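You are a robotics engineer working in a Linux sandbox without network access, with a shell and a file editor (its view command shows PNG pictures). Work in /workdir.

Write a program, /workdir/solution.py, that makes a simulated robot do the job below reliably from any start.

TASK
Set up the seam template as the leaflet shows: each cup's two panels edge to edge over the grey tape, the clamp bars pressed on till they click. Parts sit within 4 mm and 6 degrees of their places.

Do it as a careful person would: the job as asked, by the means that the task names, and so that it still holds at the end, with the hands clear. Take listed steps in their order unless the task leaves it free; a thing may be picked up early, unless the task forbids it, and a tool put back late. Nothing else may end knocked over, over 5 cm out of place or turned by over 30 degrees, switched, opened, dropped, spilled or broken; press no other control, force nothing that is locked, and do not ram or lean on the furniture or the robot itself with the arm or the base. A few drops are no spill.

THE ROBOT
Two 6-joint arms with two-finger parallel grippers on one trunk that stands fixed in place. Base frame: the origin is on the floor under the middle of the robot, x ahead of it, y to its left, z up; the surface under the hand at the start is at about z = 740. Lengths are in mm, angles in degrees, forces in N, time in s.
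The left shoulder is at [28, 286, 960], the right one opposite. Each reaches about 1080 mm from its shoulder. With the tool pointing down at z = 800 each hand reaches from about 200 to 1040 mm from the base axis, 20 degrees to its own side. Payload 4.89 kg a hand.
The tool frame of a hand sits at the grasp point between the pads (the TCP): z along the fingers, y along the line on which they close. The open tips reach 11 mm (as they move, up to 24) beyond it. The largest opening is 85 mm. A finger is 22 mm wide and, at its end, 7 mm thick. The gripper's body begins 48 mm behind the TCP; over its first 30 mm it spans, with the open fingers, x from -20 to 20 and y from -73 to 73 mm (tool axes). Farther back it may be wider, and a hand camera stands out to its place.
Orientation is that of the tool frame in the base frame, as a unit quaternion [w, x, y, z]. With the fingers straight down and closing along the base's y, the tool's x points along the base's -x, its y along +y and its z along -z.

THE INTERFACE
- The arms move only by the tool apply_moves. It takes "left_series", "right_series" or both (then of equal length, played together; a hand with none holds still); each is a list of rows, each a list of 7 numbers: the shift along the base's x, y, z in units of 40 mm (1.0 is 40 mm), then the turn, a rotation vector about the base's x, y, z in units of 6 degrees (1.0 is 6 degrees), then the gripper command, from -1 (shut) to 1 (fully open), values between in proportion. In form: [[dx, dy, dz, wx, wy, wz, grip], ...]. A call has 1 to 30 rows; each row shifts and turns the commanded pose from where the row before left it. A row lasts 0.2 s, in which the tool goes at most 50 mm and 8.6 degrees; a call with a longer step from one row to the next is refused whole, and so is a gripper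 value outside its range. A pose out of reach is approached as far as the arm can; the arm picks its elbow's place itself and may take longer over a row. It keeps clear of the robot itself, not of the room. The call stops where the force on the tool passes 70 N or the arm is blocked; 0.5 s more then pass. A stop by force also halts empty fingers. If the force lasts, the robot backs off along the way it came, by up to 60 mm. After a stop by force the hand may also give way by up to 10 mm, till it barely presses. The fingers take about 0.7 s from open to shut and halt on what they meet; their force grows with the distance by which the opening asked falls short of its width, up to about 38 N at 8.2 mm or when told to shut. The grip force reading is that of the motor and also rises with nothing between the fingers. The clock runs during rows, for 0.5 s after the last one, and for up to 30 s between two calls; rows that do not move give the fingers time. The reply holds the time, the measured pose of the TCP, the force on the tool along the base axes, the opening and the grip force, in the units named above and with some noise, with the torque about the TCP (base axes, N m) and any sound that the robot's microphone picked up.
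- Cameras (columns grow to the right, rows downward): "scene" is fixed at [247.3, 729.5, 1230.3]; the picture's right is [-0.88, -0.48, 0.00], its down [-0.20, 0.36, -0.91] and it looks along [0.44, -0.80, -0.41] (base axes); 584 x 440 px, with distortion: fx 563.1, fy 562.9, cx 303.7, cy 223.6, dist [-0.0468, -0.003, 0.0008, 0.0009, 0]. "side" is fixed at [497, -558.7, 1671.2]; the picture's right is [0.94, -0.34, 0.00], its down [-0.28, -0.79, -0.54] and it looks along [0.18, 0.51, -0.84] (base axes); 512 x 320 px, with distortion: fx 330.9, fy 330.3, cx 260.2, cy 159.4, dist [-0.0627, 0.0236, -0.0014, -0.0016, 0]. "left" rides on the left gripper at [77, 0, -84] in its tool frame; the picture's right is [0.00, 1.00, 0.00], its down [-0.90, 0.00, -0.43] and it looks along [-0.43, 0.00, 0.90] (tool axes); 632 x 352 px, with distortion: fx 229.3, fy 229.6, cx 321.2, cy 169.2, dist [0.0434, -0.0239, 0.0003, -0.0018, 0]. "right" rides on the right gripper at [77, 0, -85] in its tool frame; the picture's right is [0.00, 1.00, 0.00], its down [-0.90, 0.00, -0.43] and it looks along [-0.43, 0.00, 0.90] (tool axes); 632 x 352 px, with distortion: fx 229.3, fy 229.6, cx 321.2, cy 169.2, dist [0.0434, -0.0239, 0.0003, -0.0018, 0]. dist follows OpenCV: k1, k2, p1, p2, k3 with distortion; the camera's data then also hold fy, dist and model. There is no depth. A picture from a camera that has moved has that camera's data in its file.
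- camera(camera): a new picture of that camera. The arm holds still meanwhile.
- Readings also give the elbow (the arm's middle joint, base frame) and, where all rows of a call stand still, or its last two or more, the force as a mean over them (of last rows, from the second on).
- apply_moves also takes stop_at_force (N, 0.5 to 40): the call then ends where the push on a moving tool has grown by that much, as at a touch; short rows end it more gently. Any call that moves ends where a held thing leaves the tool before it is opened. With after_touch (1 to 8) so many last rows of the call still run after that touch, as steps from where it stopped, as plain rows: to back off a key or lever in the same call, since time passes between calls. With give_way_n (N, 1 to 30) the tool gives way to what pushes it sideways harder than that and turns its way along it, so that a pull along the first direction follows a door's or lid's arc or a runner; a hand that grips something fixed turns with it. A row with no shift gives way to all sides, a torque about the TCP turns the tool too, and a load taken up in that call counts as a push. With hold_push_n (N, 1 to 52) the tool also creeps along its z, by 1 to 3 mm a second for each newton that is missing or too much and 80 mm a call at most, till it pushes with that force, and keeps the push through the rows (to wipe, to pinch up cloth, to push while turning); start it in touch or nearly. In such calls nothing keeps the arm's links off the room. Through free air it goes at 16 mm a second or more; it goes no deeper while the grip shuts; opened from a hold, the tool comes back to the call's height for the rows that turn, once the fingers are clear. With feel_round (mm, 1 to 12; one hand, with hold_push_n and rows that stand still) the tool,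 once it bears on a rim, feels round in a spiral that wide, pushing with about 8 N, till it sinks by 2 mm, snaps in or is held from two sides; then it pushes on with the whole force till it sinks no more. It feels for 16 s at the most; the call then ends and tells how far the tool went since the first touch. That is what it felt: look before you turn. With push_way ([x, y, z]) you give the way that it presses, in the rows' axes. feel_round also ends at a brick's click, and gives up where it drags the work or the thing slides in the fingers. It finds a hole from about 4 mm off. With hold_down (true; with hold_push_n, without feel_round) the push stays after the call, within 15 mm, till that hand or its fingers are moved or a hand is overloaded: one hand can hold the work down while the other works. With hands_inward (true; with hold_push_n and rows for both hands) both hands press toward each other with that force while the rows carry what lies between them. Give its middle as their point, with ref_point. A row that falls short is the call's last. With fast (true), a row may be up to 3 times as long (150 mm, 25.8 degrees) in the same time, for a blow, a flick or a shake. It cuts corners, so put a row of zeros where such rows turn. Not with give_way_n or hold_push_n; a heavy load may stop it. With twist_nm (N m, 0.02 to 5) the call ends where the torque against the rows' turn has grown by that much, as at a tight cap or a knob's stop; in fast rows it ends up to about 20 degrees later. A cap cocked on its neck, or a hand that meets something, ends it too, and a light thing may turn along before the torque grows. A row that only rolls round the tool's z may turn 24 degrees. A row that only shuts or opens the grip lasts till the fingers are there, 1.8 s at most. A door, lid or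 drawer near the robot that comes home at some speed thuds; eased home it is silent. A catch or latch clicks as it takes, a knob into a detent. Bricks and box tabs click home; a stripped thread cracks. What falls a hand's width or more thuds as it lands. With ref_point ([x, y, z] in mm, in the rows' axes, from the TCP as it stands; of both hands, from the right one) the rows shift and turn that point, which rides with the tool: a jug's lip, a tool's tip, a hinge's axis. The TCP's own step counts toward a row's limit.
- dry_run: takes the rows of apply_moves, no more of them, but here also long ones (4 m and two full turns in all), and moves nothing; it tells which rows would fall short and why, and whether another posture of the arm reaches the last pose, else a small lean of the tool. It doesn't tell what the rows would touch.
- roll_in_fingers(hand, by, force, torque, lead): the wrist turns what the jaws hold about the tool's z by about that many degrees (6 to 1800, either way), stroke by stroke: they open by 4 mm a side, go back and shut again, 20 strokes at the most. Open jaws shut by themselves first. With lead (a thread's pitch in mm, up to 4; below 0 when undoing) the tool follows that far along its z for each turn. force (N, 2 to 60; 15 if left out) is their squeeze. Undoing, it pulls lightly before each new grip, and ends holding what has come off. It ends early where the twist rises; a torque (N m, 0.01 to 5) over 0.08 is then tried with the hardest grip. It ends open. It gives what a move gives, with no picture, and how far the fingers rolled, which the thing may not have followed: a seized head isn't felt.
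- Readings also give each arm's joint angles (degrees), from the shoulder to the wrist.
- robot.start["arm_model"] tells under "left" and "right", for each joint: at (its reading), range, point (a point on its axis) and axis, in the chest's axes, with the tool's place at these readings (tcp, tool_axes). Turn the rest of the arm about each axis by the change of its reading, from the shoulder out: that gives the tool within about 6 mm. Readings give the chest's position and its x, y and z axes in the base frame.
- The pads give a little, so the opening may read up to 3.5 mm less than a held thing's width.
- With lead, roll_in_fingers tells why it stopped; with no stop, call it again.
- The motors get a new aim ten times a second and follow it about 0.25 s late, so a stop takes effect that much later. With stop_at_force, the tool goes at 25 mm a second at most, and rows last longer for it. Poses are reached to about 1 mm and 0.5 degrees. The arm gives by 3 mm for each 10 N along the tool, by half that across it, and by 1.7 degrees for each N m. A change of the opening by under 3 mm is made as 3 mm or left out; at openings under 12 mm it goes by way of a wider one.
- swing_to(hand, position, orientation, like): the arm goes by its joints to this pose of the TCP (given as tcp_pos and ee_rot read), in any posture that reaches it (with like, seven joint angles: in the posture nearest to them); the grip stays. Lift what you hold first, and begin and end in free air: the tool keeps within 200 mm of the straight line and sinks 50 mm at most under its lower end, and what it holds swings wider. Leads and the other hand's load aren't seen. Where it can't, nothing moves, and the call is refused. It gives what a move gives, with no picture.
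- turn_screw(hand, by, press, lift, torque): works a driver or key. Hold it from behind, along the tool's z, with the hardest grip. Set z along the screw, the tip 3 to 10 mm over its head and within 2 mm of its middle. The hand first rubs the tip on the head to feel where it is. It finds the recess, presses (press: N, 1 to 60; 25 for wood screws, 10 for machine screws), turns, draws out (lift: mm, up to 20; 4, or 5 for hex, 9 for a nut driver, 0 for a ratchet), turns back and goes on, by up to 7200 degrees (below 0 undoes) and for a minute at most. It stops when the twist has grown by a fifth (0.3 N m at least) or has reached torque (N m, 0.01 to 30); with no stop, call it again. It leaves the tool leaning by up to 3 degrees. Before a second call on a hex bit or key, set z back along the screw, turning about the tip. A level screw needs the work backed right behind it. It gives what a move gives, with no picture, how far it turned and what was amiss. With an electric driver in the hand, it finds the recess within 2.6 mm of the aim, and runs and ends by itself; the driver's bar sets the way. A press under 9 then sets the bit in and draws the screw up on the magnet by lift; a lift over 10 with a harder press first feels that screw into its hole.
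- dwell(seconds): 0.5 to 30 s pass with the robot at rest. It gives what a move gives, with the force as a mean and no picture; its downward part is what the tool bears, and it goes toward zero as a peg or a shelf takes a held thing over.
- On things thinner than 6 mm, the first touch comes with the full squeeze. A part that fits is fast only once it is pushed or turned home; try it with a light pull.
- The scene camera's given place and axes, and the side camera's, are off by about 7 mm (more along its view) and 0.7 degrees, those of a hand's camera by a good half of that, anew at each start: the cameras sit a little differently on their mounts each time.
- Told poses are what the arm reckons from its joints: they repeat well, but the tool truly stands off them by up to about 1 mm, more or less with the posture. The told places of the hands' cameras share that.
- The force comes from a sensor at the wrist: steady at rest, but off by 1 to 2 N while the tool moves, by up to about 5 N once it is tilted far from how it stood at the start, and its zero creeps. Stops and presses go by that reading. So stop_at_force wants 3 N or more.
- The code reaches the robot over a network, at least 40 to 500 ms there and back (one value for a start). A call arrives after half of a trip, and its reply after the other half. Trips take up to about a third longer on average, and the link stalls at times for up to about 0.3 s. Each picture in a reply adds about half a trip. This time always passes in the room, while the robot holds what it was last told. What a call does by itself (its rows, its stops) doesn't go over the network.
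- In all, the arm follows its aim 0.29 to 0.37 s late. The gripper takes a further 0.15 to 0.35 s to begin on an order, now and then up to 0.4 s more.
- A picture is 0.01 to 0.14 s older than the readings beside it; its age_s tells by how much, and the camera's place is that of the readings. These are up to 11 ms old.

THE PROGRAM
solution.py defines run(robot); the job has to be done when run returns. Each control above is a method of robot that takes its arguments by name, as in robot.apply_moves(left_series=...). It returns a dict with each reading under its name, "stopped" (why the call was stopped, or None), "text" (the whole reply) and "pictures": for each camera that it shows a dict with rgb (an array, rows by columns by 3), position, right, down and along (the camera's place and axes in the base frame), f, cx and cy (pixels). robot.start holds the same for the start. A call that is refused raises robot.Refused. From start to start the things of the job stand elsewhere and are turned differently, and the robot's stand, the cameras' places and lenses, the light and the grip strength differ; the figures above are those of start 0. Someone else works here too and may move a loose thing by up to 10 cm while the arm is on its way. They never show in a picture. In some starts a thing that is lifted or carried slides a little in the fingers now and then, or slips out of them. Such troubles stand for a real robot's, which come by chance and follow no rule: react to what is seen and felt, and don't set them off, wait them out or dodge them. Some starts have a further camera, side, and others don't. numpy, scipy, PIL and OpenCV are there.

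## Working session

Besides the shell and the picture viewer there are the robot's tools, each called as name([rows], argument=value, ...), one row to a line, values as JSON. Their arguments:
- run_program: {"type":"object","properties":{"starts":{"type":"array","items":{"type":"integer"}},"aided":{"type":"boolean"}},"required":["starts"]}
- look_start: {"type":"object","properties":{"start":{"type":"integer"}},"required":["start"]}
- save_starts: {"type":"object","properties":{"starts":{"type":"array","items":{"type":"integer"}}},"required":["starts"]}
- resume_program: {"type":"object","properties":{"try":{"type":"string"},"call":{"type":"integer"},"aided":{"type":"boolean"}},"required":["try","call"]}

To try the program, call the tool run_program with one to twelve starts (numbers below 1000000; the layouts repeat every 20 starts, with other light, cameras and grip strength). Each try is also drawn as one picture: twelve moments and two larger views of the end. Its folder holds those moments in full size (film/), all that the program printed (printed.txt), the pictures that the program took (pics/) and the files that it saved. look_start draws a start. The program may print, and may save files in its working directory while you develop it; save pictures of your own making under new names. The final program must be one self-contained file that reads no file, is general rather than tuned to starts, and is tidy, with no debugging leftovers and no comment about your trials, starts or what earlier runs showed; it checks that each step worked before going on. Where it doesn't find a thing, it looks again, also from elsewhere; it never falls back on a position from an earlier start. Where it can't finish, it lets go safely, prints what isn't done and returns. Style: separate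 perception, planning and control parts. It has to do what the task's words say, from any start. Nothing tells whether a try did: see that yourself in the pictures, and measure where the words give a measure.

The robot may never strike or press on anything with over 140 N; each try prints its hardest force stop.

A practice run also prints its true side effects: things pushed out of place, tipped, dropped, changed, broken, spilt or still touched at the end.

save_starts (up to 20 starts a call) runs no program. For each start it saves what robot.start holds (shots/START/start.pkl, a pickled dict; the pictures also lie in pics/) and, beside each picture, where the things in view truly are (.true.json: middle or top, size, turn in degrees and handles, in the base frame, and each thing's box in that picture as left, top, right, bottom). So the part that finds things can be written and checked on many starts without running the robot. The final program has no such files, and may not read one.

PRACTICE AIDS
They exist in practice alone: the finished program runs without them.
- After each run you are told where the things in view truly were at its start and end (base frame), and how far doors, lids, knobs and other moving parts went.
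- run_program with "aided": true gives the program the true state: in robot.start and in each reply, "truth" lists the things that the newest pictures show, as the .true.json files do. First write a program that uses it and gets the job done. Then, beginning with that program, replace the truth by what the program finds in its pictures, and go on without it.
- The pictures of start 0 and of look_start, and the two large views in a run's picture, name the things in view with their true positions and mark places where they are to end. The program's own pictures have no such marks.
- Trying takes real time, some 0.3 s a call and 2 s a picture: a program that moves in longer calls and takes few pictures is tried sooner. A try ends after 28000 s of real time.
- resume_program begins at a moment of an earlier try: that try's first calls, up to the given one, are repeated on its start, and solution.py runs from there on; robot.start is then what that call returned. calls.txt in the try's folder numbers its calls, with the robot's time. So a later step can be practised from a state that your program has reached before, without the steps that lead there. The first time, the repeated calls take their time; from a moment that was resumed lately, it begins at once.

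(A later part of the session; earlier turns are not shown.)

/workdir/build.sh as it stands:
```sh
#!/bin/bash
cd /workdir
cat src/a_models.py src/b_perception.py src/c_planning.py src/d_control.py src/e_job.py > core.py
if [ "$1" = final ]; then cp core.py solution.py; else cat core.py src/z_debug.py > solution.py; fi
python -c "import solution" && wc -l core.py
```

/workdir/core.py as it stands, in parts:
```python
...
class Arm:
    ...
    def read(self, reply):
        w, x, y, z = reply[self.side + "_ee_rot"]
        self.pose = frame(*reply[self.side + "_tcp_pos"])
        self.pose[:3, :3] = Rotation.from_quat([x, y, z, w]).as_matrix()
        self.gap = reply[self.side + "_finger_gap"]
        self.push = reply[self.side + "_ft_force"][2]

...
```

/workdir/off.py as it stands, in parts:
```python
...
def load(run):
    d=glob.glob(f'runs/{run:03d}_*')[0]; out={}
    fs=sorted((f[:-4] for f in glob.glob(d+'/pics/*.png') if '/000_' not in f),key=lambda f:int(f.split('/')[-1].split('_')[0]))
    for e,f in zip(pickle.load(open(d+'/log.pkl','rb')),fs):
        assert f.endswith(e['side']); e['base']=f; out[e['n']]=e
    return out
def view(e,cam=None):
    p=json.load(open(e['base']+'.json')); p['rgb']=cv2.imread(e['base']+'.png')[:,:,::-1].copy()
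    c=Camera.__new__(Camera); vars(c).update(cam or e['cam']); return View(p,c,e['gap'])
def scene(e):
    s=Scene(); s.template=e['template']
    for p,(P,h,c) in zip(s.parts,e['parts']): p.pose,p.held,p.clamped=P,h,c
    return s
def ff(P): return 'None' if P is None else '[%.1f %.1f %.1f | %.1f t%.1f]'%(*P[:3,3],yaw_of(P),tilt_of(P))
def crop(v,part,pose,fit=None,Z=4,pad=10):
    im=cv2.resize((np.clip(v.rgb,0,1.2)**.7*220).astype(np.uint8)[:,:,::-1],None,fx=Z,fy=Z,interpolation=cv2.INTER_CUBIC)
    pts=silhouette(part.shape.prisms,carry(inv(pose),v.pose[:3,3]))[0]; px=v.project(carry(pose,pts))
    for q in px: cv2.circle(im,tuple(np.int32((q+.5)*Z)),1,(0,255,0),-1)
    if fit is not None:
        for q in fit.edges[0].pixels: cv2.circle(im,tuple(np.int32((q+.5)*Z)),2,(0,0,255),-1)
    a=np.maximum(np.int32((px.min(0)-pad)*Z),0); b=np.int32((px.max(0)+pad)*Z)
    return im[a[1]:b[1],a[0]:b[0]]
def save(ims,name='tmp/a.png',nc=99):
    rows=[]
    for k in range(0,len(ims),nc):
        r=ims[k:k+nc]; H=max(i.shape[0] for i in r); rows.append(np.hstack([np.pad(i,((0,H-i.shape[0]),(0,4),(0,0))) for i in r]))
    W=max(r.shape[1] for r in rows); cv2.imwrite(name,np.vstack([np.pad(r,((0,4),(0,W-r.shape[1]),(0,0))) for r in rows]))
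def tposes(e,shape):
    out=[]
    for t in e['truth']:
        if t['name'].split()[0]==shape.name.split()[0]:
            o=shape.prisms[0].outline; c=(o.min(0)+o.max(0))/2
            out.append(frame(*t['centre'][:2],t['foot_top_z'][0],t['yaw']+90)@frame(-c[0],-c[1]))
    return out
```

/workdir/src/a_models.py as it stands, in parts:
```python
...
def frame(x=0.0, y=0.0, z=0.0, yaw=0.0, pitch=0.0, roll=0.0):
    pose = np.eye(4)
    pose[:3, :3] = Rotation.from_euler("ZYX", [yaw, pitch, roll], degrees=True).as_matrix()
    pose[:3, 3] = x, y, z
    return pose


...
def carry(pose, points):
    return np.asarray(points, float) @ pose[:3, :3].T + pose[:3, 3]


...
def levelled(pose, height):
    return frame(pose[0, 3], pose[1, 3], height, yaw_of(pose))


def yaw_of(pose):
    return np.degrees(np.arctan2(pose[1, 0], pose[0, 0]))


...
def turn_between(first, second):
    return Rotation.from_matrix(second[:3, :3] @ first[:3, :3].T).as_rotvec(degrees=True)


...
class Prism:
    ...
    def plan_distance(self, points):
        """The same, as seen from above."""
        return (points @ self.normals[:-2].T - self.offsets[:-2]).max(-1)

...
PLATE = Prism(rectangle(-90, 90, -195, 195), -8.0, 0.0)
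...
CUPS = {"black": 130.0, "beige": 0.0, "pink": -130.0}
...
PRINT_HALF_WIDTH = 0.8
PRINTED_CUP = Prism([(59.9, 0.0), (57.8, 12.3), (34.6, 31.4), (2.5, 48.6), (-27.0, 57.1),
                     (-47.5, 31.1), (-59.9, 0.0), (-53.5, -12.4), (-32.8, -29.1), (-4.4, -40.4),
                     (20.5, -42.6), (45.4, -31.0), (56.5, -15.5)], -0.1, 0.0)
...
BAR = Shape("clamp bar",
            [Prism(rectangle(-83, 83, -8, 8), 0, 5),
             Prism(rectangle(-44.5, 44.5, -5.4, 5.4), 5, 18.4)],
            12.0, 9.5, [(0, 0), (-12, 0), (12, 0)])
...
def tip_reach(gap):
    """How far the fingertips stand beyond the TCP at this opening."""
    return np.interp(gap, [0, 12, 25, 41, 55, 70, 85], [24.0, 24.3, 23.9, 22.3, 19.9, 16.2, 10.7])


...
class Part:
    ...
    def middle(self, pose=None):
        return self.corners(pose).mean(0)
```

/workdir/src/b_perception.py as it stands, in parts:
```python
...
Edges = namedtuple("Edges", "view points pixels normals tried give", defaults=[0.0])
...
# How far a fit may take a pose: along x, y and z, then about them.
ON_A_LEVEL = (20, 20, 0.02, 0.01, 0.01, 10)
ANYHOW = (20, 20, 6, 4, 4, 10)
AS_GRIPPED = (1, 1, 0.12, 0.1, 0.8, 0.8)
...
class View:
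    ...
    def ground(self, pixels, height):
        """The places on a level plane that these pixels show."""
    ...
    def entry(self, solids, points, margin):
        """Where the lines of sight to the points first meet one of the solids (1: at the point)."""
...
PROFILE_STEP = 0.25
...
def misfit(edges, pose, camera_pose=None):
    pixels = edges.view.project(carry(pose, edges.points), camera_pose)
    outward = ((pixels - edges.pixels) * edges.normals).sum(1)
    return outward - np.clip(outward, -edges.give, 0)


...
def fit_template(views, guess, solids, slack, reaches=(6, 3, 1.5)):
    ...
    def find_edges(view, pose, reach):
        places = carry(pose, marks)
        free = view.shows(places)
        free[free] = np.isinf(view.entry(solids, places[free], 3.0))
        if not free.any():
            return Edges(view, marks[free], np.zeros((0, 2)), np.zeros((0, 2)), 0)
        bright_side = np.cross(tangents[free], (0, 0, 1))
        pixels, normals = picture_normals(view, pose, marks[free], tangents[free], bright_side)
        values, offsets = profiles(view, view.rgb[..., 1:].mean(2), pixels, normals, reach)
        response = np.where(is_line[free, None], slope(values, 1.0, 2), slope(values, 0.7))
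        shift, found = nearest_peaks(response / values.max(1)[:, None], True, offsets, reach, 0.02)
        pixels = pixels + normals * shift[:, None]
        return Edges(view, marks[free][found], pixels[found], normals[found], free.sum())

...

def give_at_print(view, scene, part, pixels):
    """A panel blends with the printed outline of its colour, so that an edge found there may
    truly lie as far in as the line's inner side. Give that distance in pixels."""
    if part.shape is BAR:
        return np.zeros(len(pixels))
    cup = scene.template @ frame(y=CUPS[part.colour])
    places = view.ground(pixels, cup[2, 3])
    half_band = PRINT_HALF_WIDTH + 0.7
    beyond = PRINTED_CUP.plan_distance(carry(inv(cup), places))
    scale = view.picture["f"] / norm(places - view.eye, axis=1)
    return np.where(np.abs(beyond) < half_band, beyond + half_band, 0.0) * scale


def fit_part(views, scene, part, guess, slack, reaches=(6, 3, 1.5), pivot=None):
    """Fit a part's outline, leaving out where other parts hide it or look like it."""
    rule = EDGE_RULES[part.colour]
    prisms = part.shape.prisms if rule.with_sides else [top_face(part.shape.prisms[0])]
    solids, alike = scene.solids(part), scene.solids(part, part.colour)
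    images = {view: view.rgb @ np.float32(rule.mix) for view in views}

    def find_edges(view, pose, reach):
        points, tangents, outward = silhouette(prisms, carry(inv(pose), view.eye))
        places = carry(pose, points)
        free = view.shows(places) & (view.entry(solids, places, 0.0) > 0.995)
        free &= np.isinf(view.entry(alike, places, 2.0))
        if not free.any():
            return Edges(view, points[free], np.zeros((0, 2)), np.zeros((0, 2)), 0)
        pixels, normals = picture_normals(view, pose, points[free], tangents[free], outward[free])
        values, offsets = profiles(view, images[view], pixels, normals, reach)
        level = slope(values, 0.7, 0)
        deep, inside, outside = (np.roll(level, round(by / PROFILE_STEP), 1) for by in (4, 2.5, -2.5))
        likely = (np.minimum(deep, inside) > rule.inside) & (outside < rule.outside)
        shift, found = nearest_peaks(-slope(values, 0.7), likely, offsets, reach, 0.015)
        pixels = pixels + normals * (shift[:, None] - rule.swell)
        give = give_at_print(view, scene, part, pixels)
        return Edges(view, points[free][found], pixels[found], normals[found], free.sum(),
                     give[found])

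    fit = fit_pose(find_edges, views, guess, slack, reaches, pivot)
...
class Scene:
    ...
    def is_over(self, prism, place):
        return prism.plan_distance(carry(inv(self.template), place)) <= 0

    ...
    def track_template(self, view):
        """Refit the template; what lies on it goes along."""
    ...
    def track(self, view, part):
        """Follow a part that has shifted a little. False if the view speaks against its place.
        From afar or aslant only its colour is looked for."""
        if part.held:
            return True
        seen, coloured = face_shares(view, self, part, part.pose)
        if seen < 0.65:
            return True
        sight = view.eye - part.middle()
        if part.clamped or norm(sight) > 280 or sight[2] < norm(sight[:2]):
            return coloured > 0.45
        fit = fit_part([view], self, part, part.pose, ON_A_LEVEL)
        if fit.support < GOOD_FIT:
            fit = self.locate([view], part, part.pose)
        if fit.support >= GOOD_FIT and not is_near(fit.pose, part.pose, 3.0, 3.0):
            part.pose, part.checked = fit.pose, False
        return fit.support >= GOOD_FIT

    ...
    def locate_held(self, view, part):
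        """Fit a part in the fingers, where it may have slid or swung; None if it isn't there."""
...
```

```bash
cd /workdir && cat > t9.py <<'E'
from off import *
L=load(9); ims=[]
for n,i in((49,0),(94,2),(215,4),(183,4),(137,0),(271,5),(73,11),(281,6)):
    e=L[n]; v=view(e); s=scene(e); s.track_template(v); p=s.parts[i]
    T=tposes(e,p.shape); t=min(T,key=lambda t:norm(p.middle(t)-p.middle())); t[2,3]-=.2
    f=fit_part([v],s,p,t,ON_A_LEVEL); print(n,ff(f.pose),f.support,np.round(misfit(f.edges[0],f.pose),1)[::2])
    ims.append(crop(v,p,f.pose,f,Z=4))
save(ims,nc=4)
E
python t9.py
```

```text
49 [783.9 83.5 755.8 | -0.2 t0.0] 0.868421052631579 [ 0.   0.2  0.2  0.1  0.   0.   0.   0.   0.4  0.6  0.   0.2  0.6  0.6 -0.  -0.  -0.  -0.1 -0.1 -0.   0.3  0.   0.   0.2  0.1  0.   0.2  0.1  0.1  0.1  0.2  0.2  0.3  0.4  0.2  0.2 -0.1 -0.3 -0.2
 -0.2 -0.  -0.1 -0.1  0.1  0.1  0.1  0.1  0.   0.3  0. ]
94 [786.2 -45.8 755.8 | -0.4 t0.0] 0.7608695652173914 [ 0.2  0.3  0.4  0.   0.   0.2  1.9  1.1  1.   1.   1.   0.8  0.  -0.2 -0.1 -0.   0.1  0.1  0.3  0.2  0.4  0.3  0.   0.1  0.2 -0.   0.2  0.1  0.   0.3  0.1  0.1  0.1  0.2  0.2  0.2  0.4  0.2]
215 [786.1 -175.6 755.8 | -0.1 t0.0] 0.7204301075268817 [-0.   0.3  0.1  0.   0.   0.   0.   1.   1.4  1.3  1.1  1.3  0.1  0.2 -0.1 -0.  -0.2  0.2  0.2  0.1  0.1  0.1 -0.2 -0.1 -0.1  0.1 -0.1  0.2  0.2  0.1  0.1  0.   0.  -0.1  0.   0.   0.3  0.1  0.3]
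183 [786.2 -175.8 755.8 | -0.3 t0.0] 0.7946428571428571 [ 0.2  0.2  0.2  0.5  0.3  0.   0.   0.   0.   0.   0.2 -0.1  0.2  0.1  0.1 -0.2  0.2  0.1  0.2  0.1 -0.3  0.1 -0.   0.  -0.   0.1  0.1 -0.1  0.  -0.  -0.2 -0.3  0.   0.   0.   0.1 -0.   0.2  0.2
  0.1  0.1  0.2  0.1  0.1 -0. ]
137 [781.3 85.1 755.8 | -0.3 t0.0] 0.7745098039215687 [ 0.   0.   0.   0.   0.   0.   0.   0.   0.   0.   0.   0.   0.   0.2  0.2  0.1  0.1  0.2  2.9  0.2  2.9  0.2  0.2  0.1  0.1  0.1  0.1  0.  -0.   0.   0.2  0.1  0.   0.   0.1  0.1 -0.   0.   0.1
  0.  -0.  -0.1]
271 [786.4 -172.4 755.8 | 0.4 t0.0] 0.8043478260869565 [-0.1 -0.1  0.2  0.1  0.1 -0.1 -0.3 -0.7 -0.6  0.1  0.2  0.4  0.2  0.3  0.1 -0.  -0.2 -0.2 -0.1]
73 [594.2 -279.3 747.8 | -18.6 t0.0] 0.8532110091743119 [ 0.1 -0.  -0.   0.3  0.1  0.3  0.3  0.2  0.2  0.2  0.5  0.2  0.4  0.4  0.2  0.6  0.4  1.   0.5  0.5  0.4  0.4  1.   2.  -0.   0.1 -0.1  0.  -0.1 -0.   0.1 -0.1  0.4  0.4  0.4  0.3  0.2  0.4  0.5
  0.4  0.4  0.4  0.4  0.3  0.4  0.3  0.3  0.2]
281 [661.8 -148.5 747.8 | 90.1 t0.0] 0.776 [ 0.3  0.3  0.3  0.   0.1  0.   0.1  0.1  0.   0.  -0.  -0.  -0.  -0.   0.   1.1  1.3  1.3  1.   0.9  1.   0.6  0.7  0.8  0.5  0.4  0.9  0.8  0.8  0.6  0.8  0.8  0.6  0.6  0.7  1.1  1.2  1.4  1.1
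  1.5  1.6  0.8  0.6  0.7  0.6  0.5  0.6  0.5  0.6  0.6  0.7  0.5  0.5  0.6  0.5  0.6  0.5  0.5  0.6]
```

View /workdir/tmp/a.png

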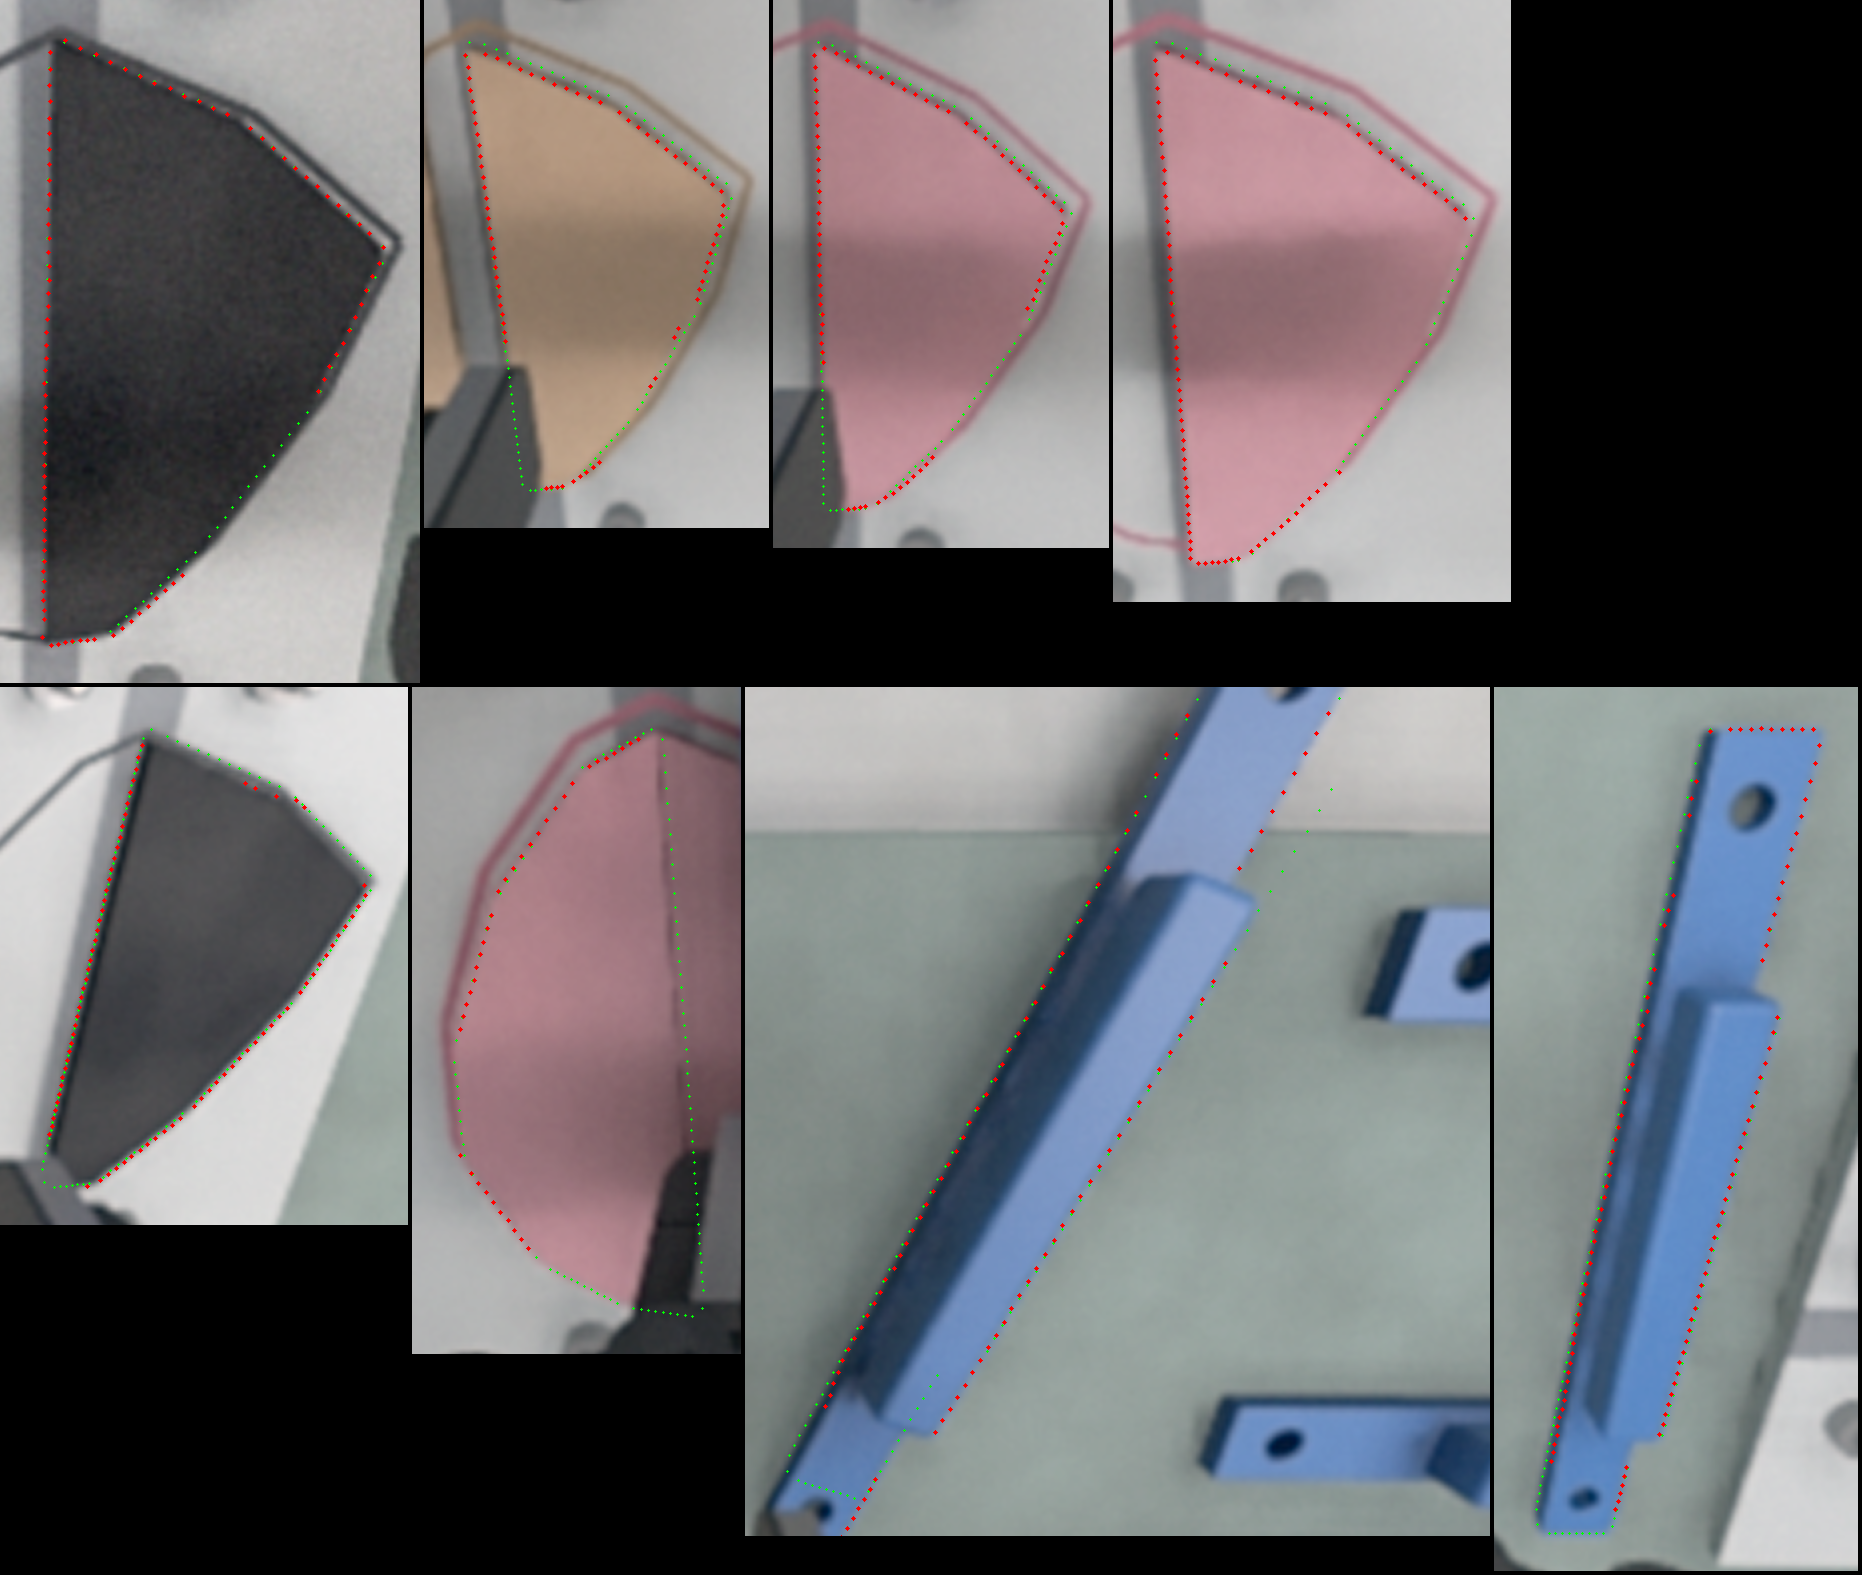

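```bash
cd /workdir && python - <<'E'
def sub(path, old, new):
    s=open(path).read()
    assert s.count(old)==1, (path, s.count(old), old[:60])
    open(path,'w').write(s.replace(old,new))
B='src/b_perception.py'
sub(B,'''        free &= np.isinf(view.entry(alike, places, 2.0))
''','''        free &= np.isinf(view.entry(alike, places, 2.0))
        if part.shape is not BAR:
            cup = scene.template @ frame(y=CUPS[part.colour])
            d = PRINTED_CUP.plan_distance(carry(inv(cup), view.eye + (places-view.eye)*(cup[2,3]-view.eye[2])/(places-view.eye)[:,2:]))
            if reach<BAND[2]: free &= (d < BAND[0]) | (d > BAND[1])
''')
sub(B,'''        give = give_at_print(view, scene, part, pixels)
''','''        give = give_at_print(view, scene, part, pixels)*BAND[3]
''')
sub(B,"ON_A_LEVEL = (20, 20, 0.02, 0.01, 0.01, 10)","ON_A_LEVEL = (1.5, 1.5, 0.02, 0.01, 0.01, 1.5)\nBAND=[0,0,0,1]")
E
./build.sh; cat > t10.py <<'E'
from off import *
L=load(9); rng=np.random.default_rng(0)
cases=[(49,0),(69,2),(90,2),(90,3),(148,2),(148,3),(169,4),(206,4),(262,4),(262,5),(271,5),(274,5),(311,0),(315,2),(315,3),(215,4),(137,0)]
data=[]
for n,i in cases:
    e=L[n]; v=view(e); s=scene(e); s.track_template(v); p=s.parts[i]
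    T=tposes(e,p.shape); t=min(T,key=lambda t:norm(p.middle(t)-p.middle())); t[2,3]-=.2
    t=frame(*(s.template[:2,3]-(785,-45)))@t
    data.append((v,s,p,t,[frame(*rng.normal(0,2,2),0,rng.normal(0,1)) for _ in range(6)]))
for band in ([0,0,0,1],[-2.3,-0.3,99,1],[-2.3,-0.3,2,1],[-2.3,1,99,0],[-2.3,1,2,0],[-2.3,0.6,99,0],[-2,0,2,1],[-1.8,.3,2,1]):
    core.BAND[:]=band; R=[]
    for v,s,p,t,ds in data:
        r=[]
        for d in ds:
            f=fit_part([v],s,p,t@d,ON_A_LEVEL,(9,6,4,2.5,1.5)); D=inv(t)@f.pose
            r.append((D[0,3],D[1,3],yaw_of(D),f.support,f.count))
        R.append(r)
    R=np.array(R); print(band,'rms',np.sqrt((R[...,:3]**2).mean((0,1))),'max',np.abs(R[...,:3]).max((0,1)),'spread',R[...,:3].std(1).mean(0))
    print('    sup',R[...,3].min(1),'\n    cnt',R[...,4].min(1).astype(int))
E
python t10.py
```

```text
1485 core.py
[0, 0, 0, 1] rms [0.66 0.34 0.32] max [2.55 0.56 0.71] spread [0.03 0.01 0.02]
    sup [0.85 0.93 0.92 0.95 1.   0.98 0.9  0.91 1.   0.94 0.8  0.8  0.85 1.   0.98 0.7  0.79] 
    cnt [114 112 112 114  66  64 112 112  65  64  46  44 114  64  66  93 102]
[-2.3, -0.3, 99, 1] rms [0.93 0.4  0.28] max [3.57 1.4  0.57] spread [0.18 0.03 0.03]
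    sup [1.   0.96 1.   0.95 1.   0.98 0.99 1.   1.   1.   1.   0.   0.83 1.   0.98 0.86 0.8 ] 
    cnt [ 53 106 101 112  65  57 101 101  64  54  27  18  52  63  65  70 101]
[-2.3, -0.3, 2, 1] rms [0.86 0.37 0.28] max [3.27 0.58 0.55] spread [0.11 0.01 0.03]
    sup [1.   0.97 1.   0.96 1.   0.98 0.99 1.   1.   1.   1.   1.   1.   1.   0.98 0.86 0.81] 
    cnt [ 55 106 101 112  65  56 101 101  64  54  27  25  55  63  65  70  93]
[-2.3, 1, 99, 0] rms [1.18 0.5  0.32] max [4.73 2.42 1.38] spread [0.41 0.09 0.08]
    sup [1.   1.   1.   0.95 1.   1.   1.   0.98 0.81 1.   0.67 0.   0.98 1.   1.   0.86 0.74] 
    cnt [ 52  86  80 111  64  54  82  44  54  46  26   6  44  62  56  69  56]
[-2.3, 1, 2, 0] rms [1.23 0.52 0.34] max [6.39 2.31 1.77] spread [0.37 0.1  0.09]
    sup [1.   1.   1.   0.95 1.   1.   1.   0.66 0.61 1.   1.   0.   1.   1.   1.   0.86 0.98] 
    cnt [ 52  85  83 111  64  54  87  83  64  53  25  23  52  62  56  68  52]
[-2.3, 0.6, 99, 0] rms [1.28 0.53 0.37] max [6.49 2.39 1.73] spread [0.47 0.13 0.11]
    sup [1.   1.   1.   0.95 1.   1.   1.   0.56 0.58 1.   0.69 0.   0.97 1.   1.   0.86 0.77] 
    cnt [ 52  87  86 112  65  54  87  87  64  55  27   7  52  63  56  69  81]
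[-2, 0, 2, 1] rms [0.76 0.34 0.33] max [2.95 0.56 0.71] spread [0.07 0.01 0.02]
    sup [1.   1.   1.   0.96 1.   1.   1.   1.   1.   1.   1.   1.   1.   1.   1.   0.84 0.81] 
    cnt [ 53 102  97 112  65  55  94 102  64  55  37  35  52  63  57  70  79]
[-1.8, 0.3, 2, 1] rms [0.74 0.34 0.33] max [2.97 0.59 0.71] spread [0.03 0.01 0.02]
    sup [1.   1.   1.   0.96 1.   1.   1.   1.   1.   1.   1.   1.   1.   1.   1.   0.79 0.86] 
    cnt [ 58  94  91 112  65  54  88  96  64  55  37  35  55  63  56  73  76]
```

```bash
cd /workdir && python - <<'E'
def sub(path, old, new):
    s=open(path).read()
    assert s.count(old)==1, (path, s.count(old), old[:60])
    open(path,'w').write(s.replace(old,new))
B='src/b_perception.py'
s=open(B).read()
i=s.index("        if part.shape is not BAR:\n            cup = scene"); j=s.index("        if not free.any():",i)
s=s[:i]+s[j:]
i=s.index("def give_at_print"); j=s.index("def fit_part")
s=s[:i]+'''def give_at_print(view, scene, part, pixels):
    """A panel blends with the printed outline of its colour, so that an edge that shows there
    may truly lie as far in as the line's inner side. Give that distance in pixels, else 0."""
    if part.shape is BAR:
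        return np.zeros(len(pixels))
    cup = scene.template @ frame(y=CUPS[part.colour])
    places = view.ground(pixels, cup[2, 3])
    scale = view.picture["f"] / norm(places - view.eye, axis=1)
    beyond = PRINTED_CUP.plan_distance(carry(inv(cup), places)) * scale
    half_band = PRINT_HALF_WIDTH * scale + 1.3
    return np.where(np.abs(beyond) < half_band, beyond + half_band, 0.0)


'''+s[j:]
open(B,'w').write(s)
sub(B,"\nBAND=[0,0,0,1]","")
sub(B,'''        pixels = pixels + normals * (shift[:, None] - rule.swell)
        give = give_at_print(view, scene, part, pixels)*BAND[3]
        return Edges(view, points[free][found], pixels[found], normals[found], free.sum(),
                     give[found])
''','''        pixels = pixels + normals * np.where(found, shift - rule.swell, 0.7)[:, None]
        give = give_at_print(view, scene, part, pixels)
        return Edges(view, points[free][found], pixels[found], normals[found],
                     (found | (give == 0)).sum(), give[found])
''')
sub(B,'''        deep, inside, outside = (np.roll(level, round(by / PROFILE_STEP), 1) for by in (4, 2.5, -2.5))
        likely = (np.minimum(deep, inside) > rule.inside) & (outside < rule.outside)
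''','''        deep, inner, outer = (np.roll(level, round(by / PROFILE_STEP), 1) for by in (4, 2.5, -2.5))
        likely = (np.minimum(deep, inner) > rule.inside) & (outer < rule.outside)
''')
sub(B,'''        """Follow a part that has shifted a little. False if the view speaks against its place.
        From afar or aslant only its colour is looked for."""
''','''        """False if the view speaks against the part's place. Its colour tells that; a panel on
        the template that is seen from close by is also followed by its edges."""
''')
sub(B,'''        if part.clamped or norm(sight) > 280 or sight[2] < norm(sight[:2]):
            return coloured > 0.45
''','''        close = norm(sight) < 210 and sight[2] > norm(sight[:2])
        if part.shape is BAR or part.clamped or not (close and self.is_over(PLATE, part.middle())):
            return coloured > 0.45
''')
E
./build.sh; sed -i 's/^for band in .*/for band in [0]:/; s/core.BAND\[:\]=band; //' t10.py; python t10.py; cat > t11.py <<'E'
from off import *
L=load(9)
for n,e in L.items():
    if e['hold'] is None: continue
    v=view(e); s=scene(e); s.track_template(v)
    p=[p for p in s.parts if p.held][0]
    T=tposes(e,p.shape); t=min(T,key=lambda t:norm(p.middle(t)-p.middle()))
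    p.pose=v.tool@e['hold']; P=s.locate_held(v,p)
    pivot = v.tool @ frame(z=tip_reach(v.gap) - 3)
    f=fit_part([v], s, p, p.pose, AS_GRIPPED, (4, 2.5, 1.5), pivot)
    c=lambda P: np.round(p.middle(P)-p.middle(t)-np.r_[s.template[:2,3]-(785,-45),0],1)[:2]
    print(n,e['side'][0],p,'prior',c(p.pose),'fit',c(P),ff(P),'%.2f/%d'%(f.support,f.count),'y in tool',np.round((inv(P)@v.tool)[1,3]-p.shape.grips[0][1],1))
E
python t11.py
```

```text
1481 core.py
0 rms [0.66 0.34 0.33] max [2.55 0.56 0.73] spread [0.03 0.01 0.02]
    sup [1.   1.   1.   0.95 1.   1.   1.   1.   1.   1.   1.   1.   1.   1.   1.   0.87 0.95] 
    cnt [ 97 104 103 114  66  63 101 102  65  60  37  35  97  64  65  75  84]
40 l black wide panel prior [-0.8  0.7] fit [0.2 0.3] [786.9 82.6 782.0 | 0.1 t0.2] 0.97/97 y in tool 0.6
62 l beige wide panel prior [-1.3  0.6] fit [-2.4  0.8] [784.3 -46.0 783.1 | 0.5 t0.7] 0.89/93 y in tool 0.1
80 r beige slim panel prior [-1.  -1.4] fit [-0.4 -0.3] [784.3 -56.6 782.6 | 0.5 t0.4] 0.77/95 y in tool -1.2
110 r beige wide panel prior [-1.7 -1.6] fit [-1.5  0.4] [785.8 -43.8 782.7 | 1.1 t0.3] 0.88/97 y in tool -1.5
129 r beige wide panel prior [-1.7 -2.2] fit [-1.9  0.3] [785.3 -43.9 783.1 | 1.2 t1.0] 0.81/95 y in tool -1.7
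162 l pink wide panel prior [-0.2  0.3] fit [-1.1  0.4] [786.5 -176.9 783.7 | 1.0 t1.5] 0.93/95 y in tool 0.3
196 r pink wide panel prior [-1.5 -1.7] fit [-1.8 -0.1] [784.4 -174.4 783.4 | -0.3 t1.1] 0.86/96 y in tool -1.7
243 r pink slim panel prior [ 0.3 -1. ] fit [ 0.4 -0. ] [784.6 -187.1 783.5 | 0.9 t0.4] 0.80/96 y in tool -1.1
271 r clamp bar prior [-0.6 -1.8] fit [ 0.1 -0.6] [784.6 -150.1 781.6 | 179.9 t0.6] 1.00/56 y in tool 1.2
274 r clamp bar prior [-0.4 -0. ] fit [-0.4 -0.1] [784.1 -151.5 773.0 | 179.9 t0.3] 1.00/56 y in tool 1.2
290 r clamp bar prior [ 0.7 -1.6] fit [-0.3 -0.4] [783.0 -194.9 787.0 | -0.2 t0.4] 1.00/56 y in tool -1.2
293 r clamp bar prior [-0.3 -0.2] fit [-0.3 -0.2] [785.4 -195.6 772.9 | 0.3 t0.4] 1.00/56 y in tool -1.2
300 r clamp bar prior [-0.3 -0.2] fit [-0.2 -0.3] [785.3 -195.6 772.9 | 0.3 t0.5] 1.00/56 y in tool -1.2
```

```bash
cd /workdir && cat > t12.py <<'E'
from off import *
L=load(9)
def edges(f,p):
    pr=p.shape.prisms[0]; o=pr.outline; E=f.edges[0]; r=-misfit(E._replace(give=0.),f.pose)
    k=(E.points@pr.normals[:len(o)].T-pr.offsets[:len(o)]).argmax(1)
    return np.array([np.median(r[k==j]) if (k==j).any() else np.nan for j in range(len(o))])
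for n,i in((33,0),(54,2),(155,4),(40,0),(62,2),(110,2),(129,2),(162,4),(196,4),(73,3),(173,5),(236,5),(80,3),(243,5)):
    e=L[n]; v=view(e); s=scene(e); s.track_template(v); p=s.parts[i]
    if p.held: p.pose=v.tool@e['hold']
    else: p.pose=levelled(p.pose,755.8)
    f=fit_part([v],s,p,p.pose,ON_A_LEVEL); g=fit_part([v],s,p,p.pose,(20,20,20,.02,10,10))
    T=tposes(e,p.shape); t=min(T,key=lambda t:norm(p.middle(t)-p.middle())); tt=[x for x in e['truth'] if 'panel' in x['name'] and norm(np.array(x['centre'])-p.middle())<15]
    print(n,p,'held' if p.held else '',ff(f.pose),edges(f,p),'| free',np.round((inv(f.pose)@g.pose)[:3,3],1),turn_between(f.pose,g.pose)[1].round(1),edges(g,p),[(x['foot_top_z'],x['tilt']) for x in tt])
E
python t12.py
```

```text
33 black wide panel  [795.4 197.4 755.8 | 0.2 t0.0] [-0.25  0.09  0.06 -0.13  0.06 -0.08  0.02] | free [ 0.   0.  -0.1] 0.0 [-0.19  0.11  0.08 -0.12  0.08 -0.06  0.05] [([756.0, 761.0], 0)]
54 beige wide panel  [794.7 297.7 755.8 | 0.1 t0.0] [ 0.22  0.26  0.04 -0.37 -0.03  0.17 -0.02] | free [ 0.3 -0.1 -0.4] -0.6 [-0.12  0.12  0.12 -0.14 -0.04  0.05 -0.01] [([756.0, 761.0], 0)]
155 pink wide panel  [639.5 247.8 755.8 | 0.2 t0.0] [ 0.21  0.24  0.18 -0.37  0.02  0.15  0.01] | free [ 0.2 -0.  -0.3] -0.5 [-0.13  0.14  0.23 -0.19 -0.01  0.01  0.01] [([756.0, 761.0], 0)]
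40 black wide panel held [786.8 82.6 782.0 | 0.1 t0.2] [ 0.29  0.13 -0.16 -0.5   0.26 -0.22 -0.02] | free [ 0.4 -0.1 -0.4] -0.5 [-0.03 -0.08  0.03 -0.08  0.36 -0.29  0.02] [([782.0, 789.0], 1)]
62 beige wide panel held [784.3 -45.9 783.0 | 0.4 t0.2] [ 1.05  0.51  0.09 -1.16 -0.12  0.41  0.12] | free [ 0.4 -0.2 -0.4] -0.9 [-0.11 -0.04  0.14 -1.29 -0.12  0.07 -0.  ] [([782.0, 788.0], 1)]
110 beige wide panel held [785.9 -43.8 782.4 | 1.0 t0.3] [ 0.8   0.68  0.67 -1.39  0.07  0.62  0.2 ] | free [-0.6  0.1  0.8] -0.1 [-0.05  0.01  0.11 -1.92 -0.36  0.16  0.03] [([782.0, 789.0], 1)]
129 beige wide panel held [786.7 -44.2 782.2 | 1.2 t0.2] [ 0.28  0.59  1.   -1.05  0.5   1.38  0.15] | free [-2.3  0.5  2.1] 0.6 [ 0.03  0.08  0.03   nan -1.17  0.36  0.01] [([782.0, 790.0], 3)]
162 pink wide panel held [786.1 -177.1 783.0 | 0.6 t0.2] [  nan   nan  1.68  0.47 -0.18  0.14  0.08] | free [0.3 0.1 0.9] -1.4 [ 0.12 -0.02  0.1  -0.01 -0.12  0.09  0.02] [([784.0, 790.0], 0)]
196 pink wide panel held [784.6 -174.3 783.3 | -0.4 t0.6] [ 0.74  0.49  0.09 -1.21 -0.09  0.79  0.14] | free [ 0.1 -0.1 -0.1] -0.6 [-0.06  0.08  0.1  -1.79 -0.46  0.18 -0.01] [([783.0, 789.0], 1)]
73 beige slim panel  [638.9 -343.2 755.8 | 0.0 t0.0] [-0.69  0.03  0.03 -0.15 -0.32 -0.14 -0.08 -0.13] | free [ 0.4 -0.  -0.8] -0.1 [-0.23  0.29  0.24 -0.   -0.2  -0.    0.1   0.02] [([756.0, 761.0], 0)]
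173 pink slim panel  [794.3 -293.1 755.8 | 0.0 t0.0] [-0.54  0.1   0.06 -0.15 -0.15 -0.2  -0.13 -0.12] | free [ 0.3 -0.  -0.5] 0.2 [-0.17  0.33  0.15 -0.07 -0.05 -0.06  0.09 -0.01] [([756.0, 761.0], 0)]
236 pink slim panel  [794.3 -293.3 755.8 | 0.1 t0.0] [-0.76  0.16 -0.14 -0.14 -0.15 -0.16 -0.11 -0.12] | free [ 0.4 -0.  -0.5] 0.3 [-0.19  0.47  0.07 -0.05 -0.08 -0.    0.08  0.01] [([756.0, 761.0], 0)]
80 beige slim panel held [784.3 -56.6 782.5 | 0.6 t0.4] [-0.62  0.56  0.24 -0.26 -1.39 -0.19  1.1   0.06] | free [-0.1  0.   0. ] -0.1 [-0.81  0.42  0.26 -0.28 -1.59 -0.29  0.94  0.03] [([782.0, 790.0], 3)]
243 pink slim panel held [784.7 -187.1 783.5 | 1.0 t0.0] [-0.12  0.89  0.23 -0.31 -1.34  0.03  1.12  0.08] | free [-0.1  0.   0.2] -0.2 [-0.35  0.73  0.18 -0.38 -1.58 -0.27  0.68 -0.  ] [([783.0, 790.0], 2)]
```

```bash
cd /workdir && sed -i 's/(20,20,20,.02,10,10)/(20,20,20,10,10,10)/; s/turn_between(f.pose,g.pose)\[1\].round(1)/turn_between(np.eye(4),g.pose).round(1)/; s/for n,i in((33,0),(54,2),(155,4),/for n,i in(/; s/(73,3),(173,5),(236,5),//' t12.py && python t12.py | cut -d'|' -f1,3
```

```text
40 black wide panel held [786.8 82.6 782.0 | free [0.2 0.  0.3] [-1.1 -0.1  0. ] [-0.27 -0.05  0.12 -0.11  0.05 -0.02  0.04] [([782.0, 789.0], 1)]
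62 beige wide panel held [784.3 -45.9 783.0 | free [ 0.6 -0.2 -0.8] [ 0.5 -1.3  0.7] [-0.06 -0.12  0.09 -1.21  0.08  0.04  0.01] [([782.0, 788.0], 1)]
110 beige wide panel held [785.9 -43.8 782.4 | free [-0.2 -0.  -0.1] [ 1.5 -0.3  1.1] [ 0.02 -0.13  0.04 -1.78  0.08 -0.03  0.03] [([782.0, 789.0], 1)]
129 beige wide panel held [786.7 -44.2 782.2 | free [-1.1  0.1 -0.2] [ 3.2 -0.5  1.4] [ 0.1  -0.1   0.07 -1.97  0.12 -0.01  0.01] [([782.0, 790.0], 3)]
162 pink wide panel held [786.1 -177.1 783.0 | free [0.4 0.1 0.7] [ 0.4 -1.5  1.1] [ 0.14 -0.05  0.13 -0.02 -0.05  0.02  0.01] [([784.0, 790.0], 0)]
196 pink wide panel held [784.6 -174.3 783.3 | free [ 0.5 -0.2 -1.1] [ 1.4 -1.8 -0.1] [ 0.01 -0.06  0.06 -1.54  0.05 -0.01  0.02] [([783.0, 789.0], 1)]
80 beige slim panel held [784.3 -56.6 782.5 | free [0.1 0.2 1.7] [5.7 0.3 0.6] [-0.03  0.28 -0.09  0.04 -0.79  0.42 -0.14 -0.01] [([782.0, 790.0], 3)]
243 pink slim panel held [784.7 -187.1 783.5 | free [-0.1  0.1  1.3] [3.7 0.1 1. ] [-0.08  0.57 -0.08 -0.13 -0.66  0.16 -0.05 -0.01] [([783.0, 790.0], 2)]
```

```bash
cd /workdir && sed -i 's/^AS_GRIPPED = .*/AS_GRIPPED = (1, 1, 0.2, 0.8, 0.8, 0.8)/; s/^SLID_IN_GRIP = .*/SLID_IN_GRIP = (8, 1, 1.5, 1.5, 3, 1.5)/' src/b_perception.py && ./build.sh && sed -i "s/ff(P),/ff(P),turn_between(levelled(P,0),P).round(1),/" t11.py && python t11.py; grep -n -i -B2 -A12 "top" runs/008*/solution.py | sed -n 1,60p; cat runs/008*/printed.txt | head -40 | cut -c1-200
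```

```text
1481 core.py
40 l black wide panel prior [-0.8  0.7] fit [0.2 0.4] [786.9 82.7 782.4 | 0.0 t1.0] [-1.  0.  0.] 0.98/98 y in tool 0.1
62 l beige wide panel prior [-1.3  0.6] fit [-2.3  0.8] [784.4 -46.0 783.1 | 0.5 t0.7] [-0.2 -0.7 -0. ] 0.89/93 y in tool 0.1
80 r beige slim panel prior [-1.  -1.4] fit [-0.3 -0.3] [784.4 -56.5 783.4 | 0.6 t3.0] [ 3.   0.1 -0. ] 0.86/97 y in tool -0.3
110 r beige wide panel prior [-1.7 -1.6] fit [-1.6  0.3] [785.8 -43.9 782.3 | 1.1 t1.3] [ 1.3 -0.4  0. ] 0.88/97 y in tool -1.1
129 r beige wide panel prior [-1.7 -2.2] fit [-1.3 -0. ] [786.1 -44.2 781.7 | 1.4 t2.7] [ 2.6 -0.7  0. ] 0.89/96 y in tool -0.8
162 l pink wide panel prior [-0.2  0.3] fit [-1.1  0.4] [786.5 -176.9 783.7 | 1.0 t1.5] [ 0.3 -1.5  0. ] 0.93/95 y in tool 0.3
196 r pink wide panel prior [-1.5 -1.7] fit [-1.7 -0.2] [784.6 -174.4 783.0 | -0.2 t1.4] [ 0.7 -1.3  0. ] 0.87/95 y in tool -1.4
243 r pink slim panel prior [ 0.3 -1. ] fit [ 0.4 -0. ] [784.6 -187.0 784.3 | 1.0 t2.1] [ 2.1 -0.1  0. ] 0.83/95 y in tool -0.4
271 r clamp bar prior [-0.6 -1.8] fit [ 0.1 -0.6] [784.6 -150.1 781.6 | 179.9 t0.6] [ 0.1 -0.6  0. ] 1.00/56 y in tool 1.2
274 r clamp bar prior [-0.4 -0. ] fit [-0.4 -0.1] [784.1 -151.5 773.0 | 179.9 t0.3] [ 0.2  0.1 -0. ] 1.00/56 y in tool 1.2
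290 r clamp bar prior [ 0.7 -1.6] fit [-0.3 -0.4] [783.0 -194.9 787.0 | -0.2 t0.5] [ 0.4 -0.3  0. ] 1.00/56 y in tool -1.1
293 r clamp bar prior [-0.3 -0.2] fit [-0.3 -0.2] [785.4 -195.6 773.0 | 0.3 t0.4] [-0.4 -0.  -0. ] 1.00/56 y in tool -1.2
300 r clamp bar prior [-0.3 -0.2] fit [-0.2 -0.3] [785.3 -195.6 772.9 | 0.3 t0.5] [-0.4  0.2  0. ] 1.00/56 y in tool -1.2
29-    def show(s,h,tag,p=None):
30-        L=s.last
31:        print(tag,h,'t',L['t'],'want',None if p is None else np.round(p,1),'at',L[h+'_tcp_pos'],L[h+'_ee_rot'],'F',L[h+'_ft_force'],'T',L[h+'_torque'],'gap',L[h+'_finger_gap'],L[h+'_gripper_force'],'stop',L['stopped'],list(L.get('pictures',{})))
32-    def pic(s,c,tag=''):
33-        o=s.r.camera(camera=c); s.log.append((tag,c,o)); return o
34-    def save(s): pickle.dump(s.log,open('log.pkl','wb'))
35-
36-def G(w): return w/42.5-1
37-def tr(r,h,tag,near):
38-    T=r.pic(h,tag)['truth']
39-    print('   TRUE',[(t['centre'],t['yaw']) for t in T if (np.hypot(t['centre'][0]-near[0],t['centre'][1]-near[1])<70 and 'templ' not in t['name'])])
40-def run(robot):
41-    r=R(robot)
42-    h='left'
43-    g=G(50)
44-    r.go(h,[789,66,800],down(-85),g=g,hold=3)
45-    r.go(h,[789,66,785],down(-85),step=6,hold=1)
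46:    r.go(h,[789,66,775],down(-85),step=1,stop_at_force=3)
47-    r.raw(h,[[0,0,-2/40,0,0,0,g]]+[[0]*6+[g]]*2,'press'); tr(r,h,'p',(785,85))
48-    r.raw(h,[[0,-2/40,0,0,0,0,g]]*6+[[0]*6+[g]]*2,'y-12'); tr(r,h,'p',(785,85))
49-    r.raw(h,[[0,0,0,0,0,-1/6,g]]*5+[[0]*6+[g]]*2,'yaw-5'); tr(r,h,'p',(785,85))
50-    r.raw(h,[[0,0,0,0,0,-1/6,g]]*5+[[0]*6+[g]]*2,'yaw-5'); tr(r,h,'p',(785,85))
51-    r.raw(h,[[2/40,0,0,0,0,0,g]]*3+[[0]*6+[g]]*2,'x+6'); tr(r,h,'p',(785,85))
52-    r.raw(h,[[-2/40,0,0,0,0,0,g]]*3+[[0]*6+[g]]*2,'x-6'); tr(r,h,'p',(785,85))
53-    r.raw(h,[[0,2/40,0,0,0,1/6,g]]*5+[[0]*6+[g]]*2,'y+10 yaw+5'); tr(r,h,'p',(785,85))
54-    r.raw(h,[[0,0,5/40,0,0,0,g]]*6,'up'); tr(r,h,'p',(785,85))
55-    r.save()
 left t 95.2 want [789  66 800] at [788.8, 66.2, 800.2] [-0.001, 0.675, 0.738, -0.001] F [-0.1, 0.2, -0.4] T [-0.03, -0.01, 0.01] gap 50.0 0.0 stop None []
 left t 97.0 want [789  66 785] at [789.2, 65.3, 784.7] [-0.001, 0.675, 0.738, -0.001] F [-0.1, 0.2, -0.1] T [-0.04, -0.02, 0.01] gap 50.0 0.1 stop None []
 left t 99.1 want [789  66 775] at [788.8, 65.8, 782.0] [0.0, 0.675, 0.738, 0.003] F [-0.1, -0.1, 0.6] T [-0.06, 0.02, 0.0] gap 50.0 0.1 stop stopped in row 7 (left hand): the force on the tool change
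press left t 100.7 want None at [788.9, 65.8, 781.9] [0.0, 0.676, 0.737, 0.002] F [-0.5, 0.4, 3.6] T [-0.08, 0.09, -0.01] gap 50.0 0.5 stop None []
   TRUE [([785.0, 114.0, 758.0], -89.0), ([785.0, 63.0, 758.0], -85.0)]
y-12 left t 103.6 want None at [789.2, 55.1, 782.2] [0.0, 0.676, 0.737, 0.003] F [-0.8, 2.9, 4.3] T [-0.08, 0.08, -0.06] gap 50.0 0.6 stop None []
   TRUE [([785.0, 114.0, 758.0], -89.0), ([786.0, 52.0, 758.0], -85.0)]
yaw-5 left t 106.3 want None at [789.4, 53.0, 781.9] [0.001, 0.706, 0.708, 0.0] F [-0.5, -1.2, 4.1] T [-0.03, 0.09, 0.09] gap 50.0 1.5 stop None []
   TRUE [([785.0, 114.0, 758.0], -89.0), ([786.0, 52.0, 758.0], -86.0)]
yaw-5 left t 109.1 want None at [789.1, 52.9, 781.9] [0.002, 0.737, 0.676, 0.001] F [-1.8, -2.0, 4.4] T [-0.02, 0.12, 0.08] gap 50.4 1.4 stop None []
   TRUE [([785.0, 114.0, 758.0], -89.0), ([786.0, 53.0, 758.0], -87.0)]
x+6 left t 111.4 want None at [793.9, 53.6, 781.8] [0.001, 0.738, 0.675, 0.001] F [-3.0, 0.2, 4.3] T [-0.06, 0.12, 0.03] gap 50.4 1.9 stop None []
   TRUE [([785.0, 114.0, 758.0], -89.0), ([791.0, 54.0, 758.0], -88.0)]
x-6 left t 113.8 want None at [789.9, 54.1, 781.7] [0.004, 0.738, 0.675, 0.004] F [1.9, 0.0, 3.9] T [-0.03, 0.0, 0.0] gap 50.4 1.3 stop None []
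   TRUE [([785.0, 114.0, 758.0], -89.0), ([790.0, 54.0, 758.0], -88.0)]
y+10 yaw+5 left t 116.5 want None at [789.3, 62.9, 781.7] [0.003, 0.707, 0.707, 0.001] F [0.3, -2.3, 3.4] T [0.04, 0.02, 0.02] gap 50.0 0.3 stop None []
   TRUE [([784.0, 114.0, 758.0], -88.0), ([790.0, 62.0, 758.0], -83.0)]
up left t 119.0 want None at [788.6, 63.7, 810.2] [0.002, 0.708, 0.706, 0.001] F [-0.4, 0.2, -0.4] T [-0.05, -0.04, -0.01] gap 50.0 0.1 stop None []
   TRUE [([784.0, 115.0, 758.0], -88.0), ([789.0, 63.0, 758.0], -83.0)]
```

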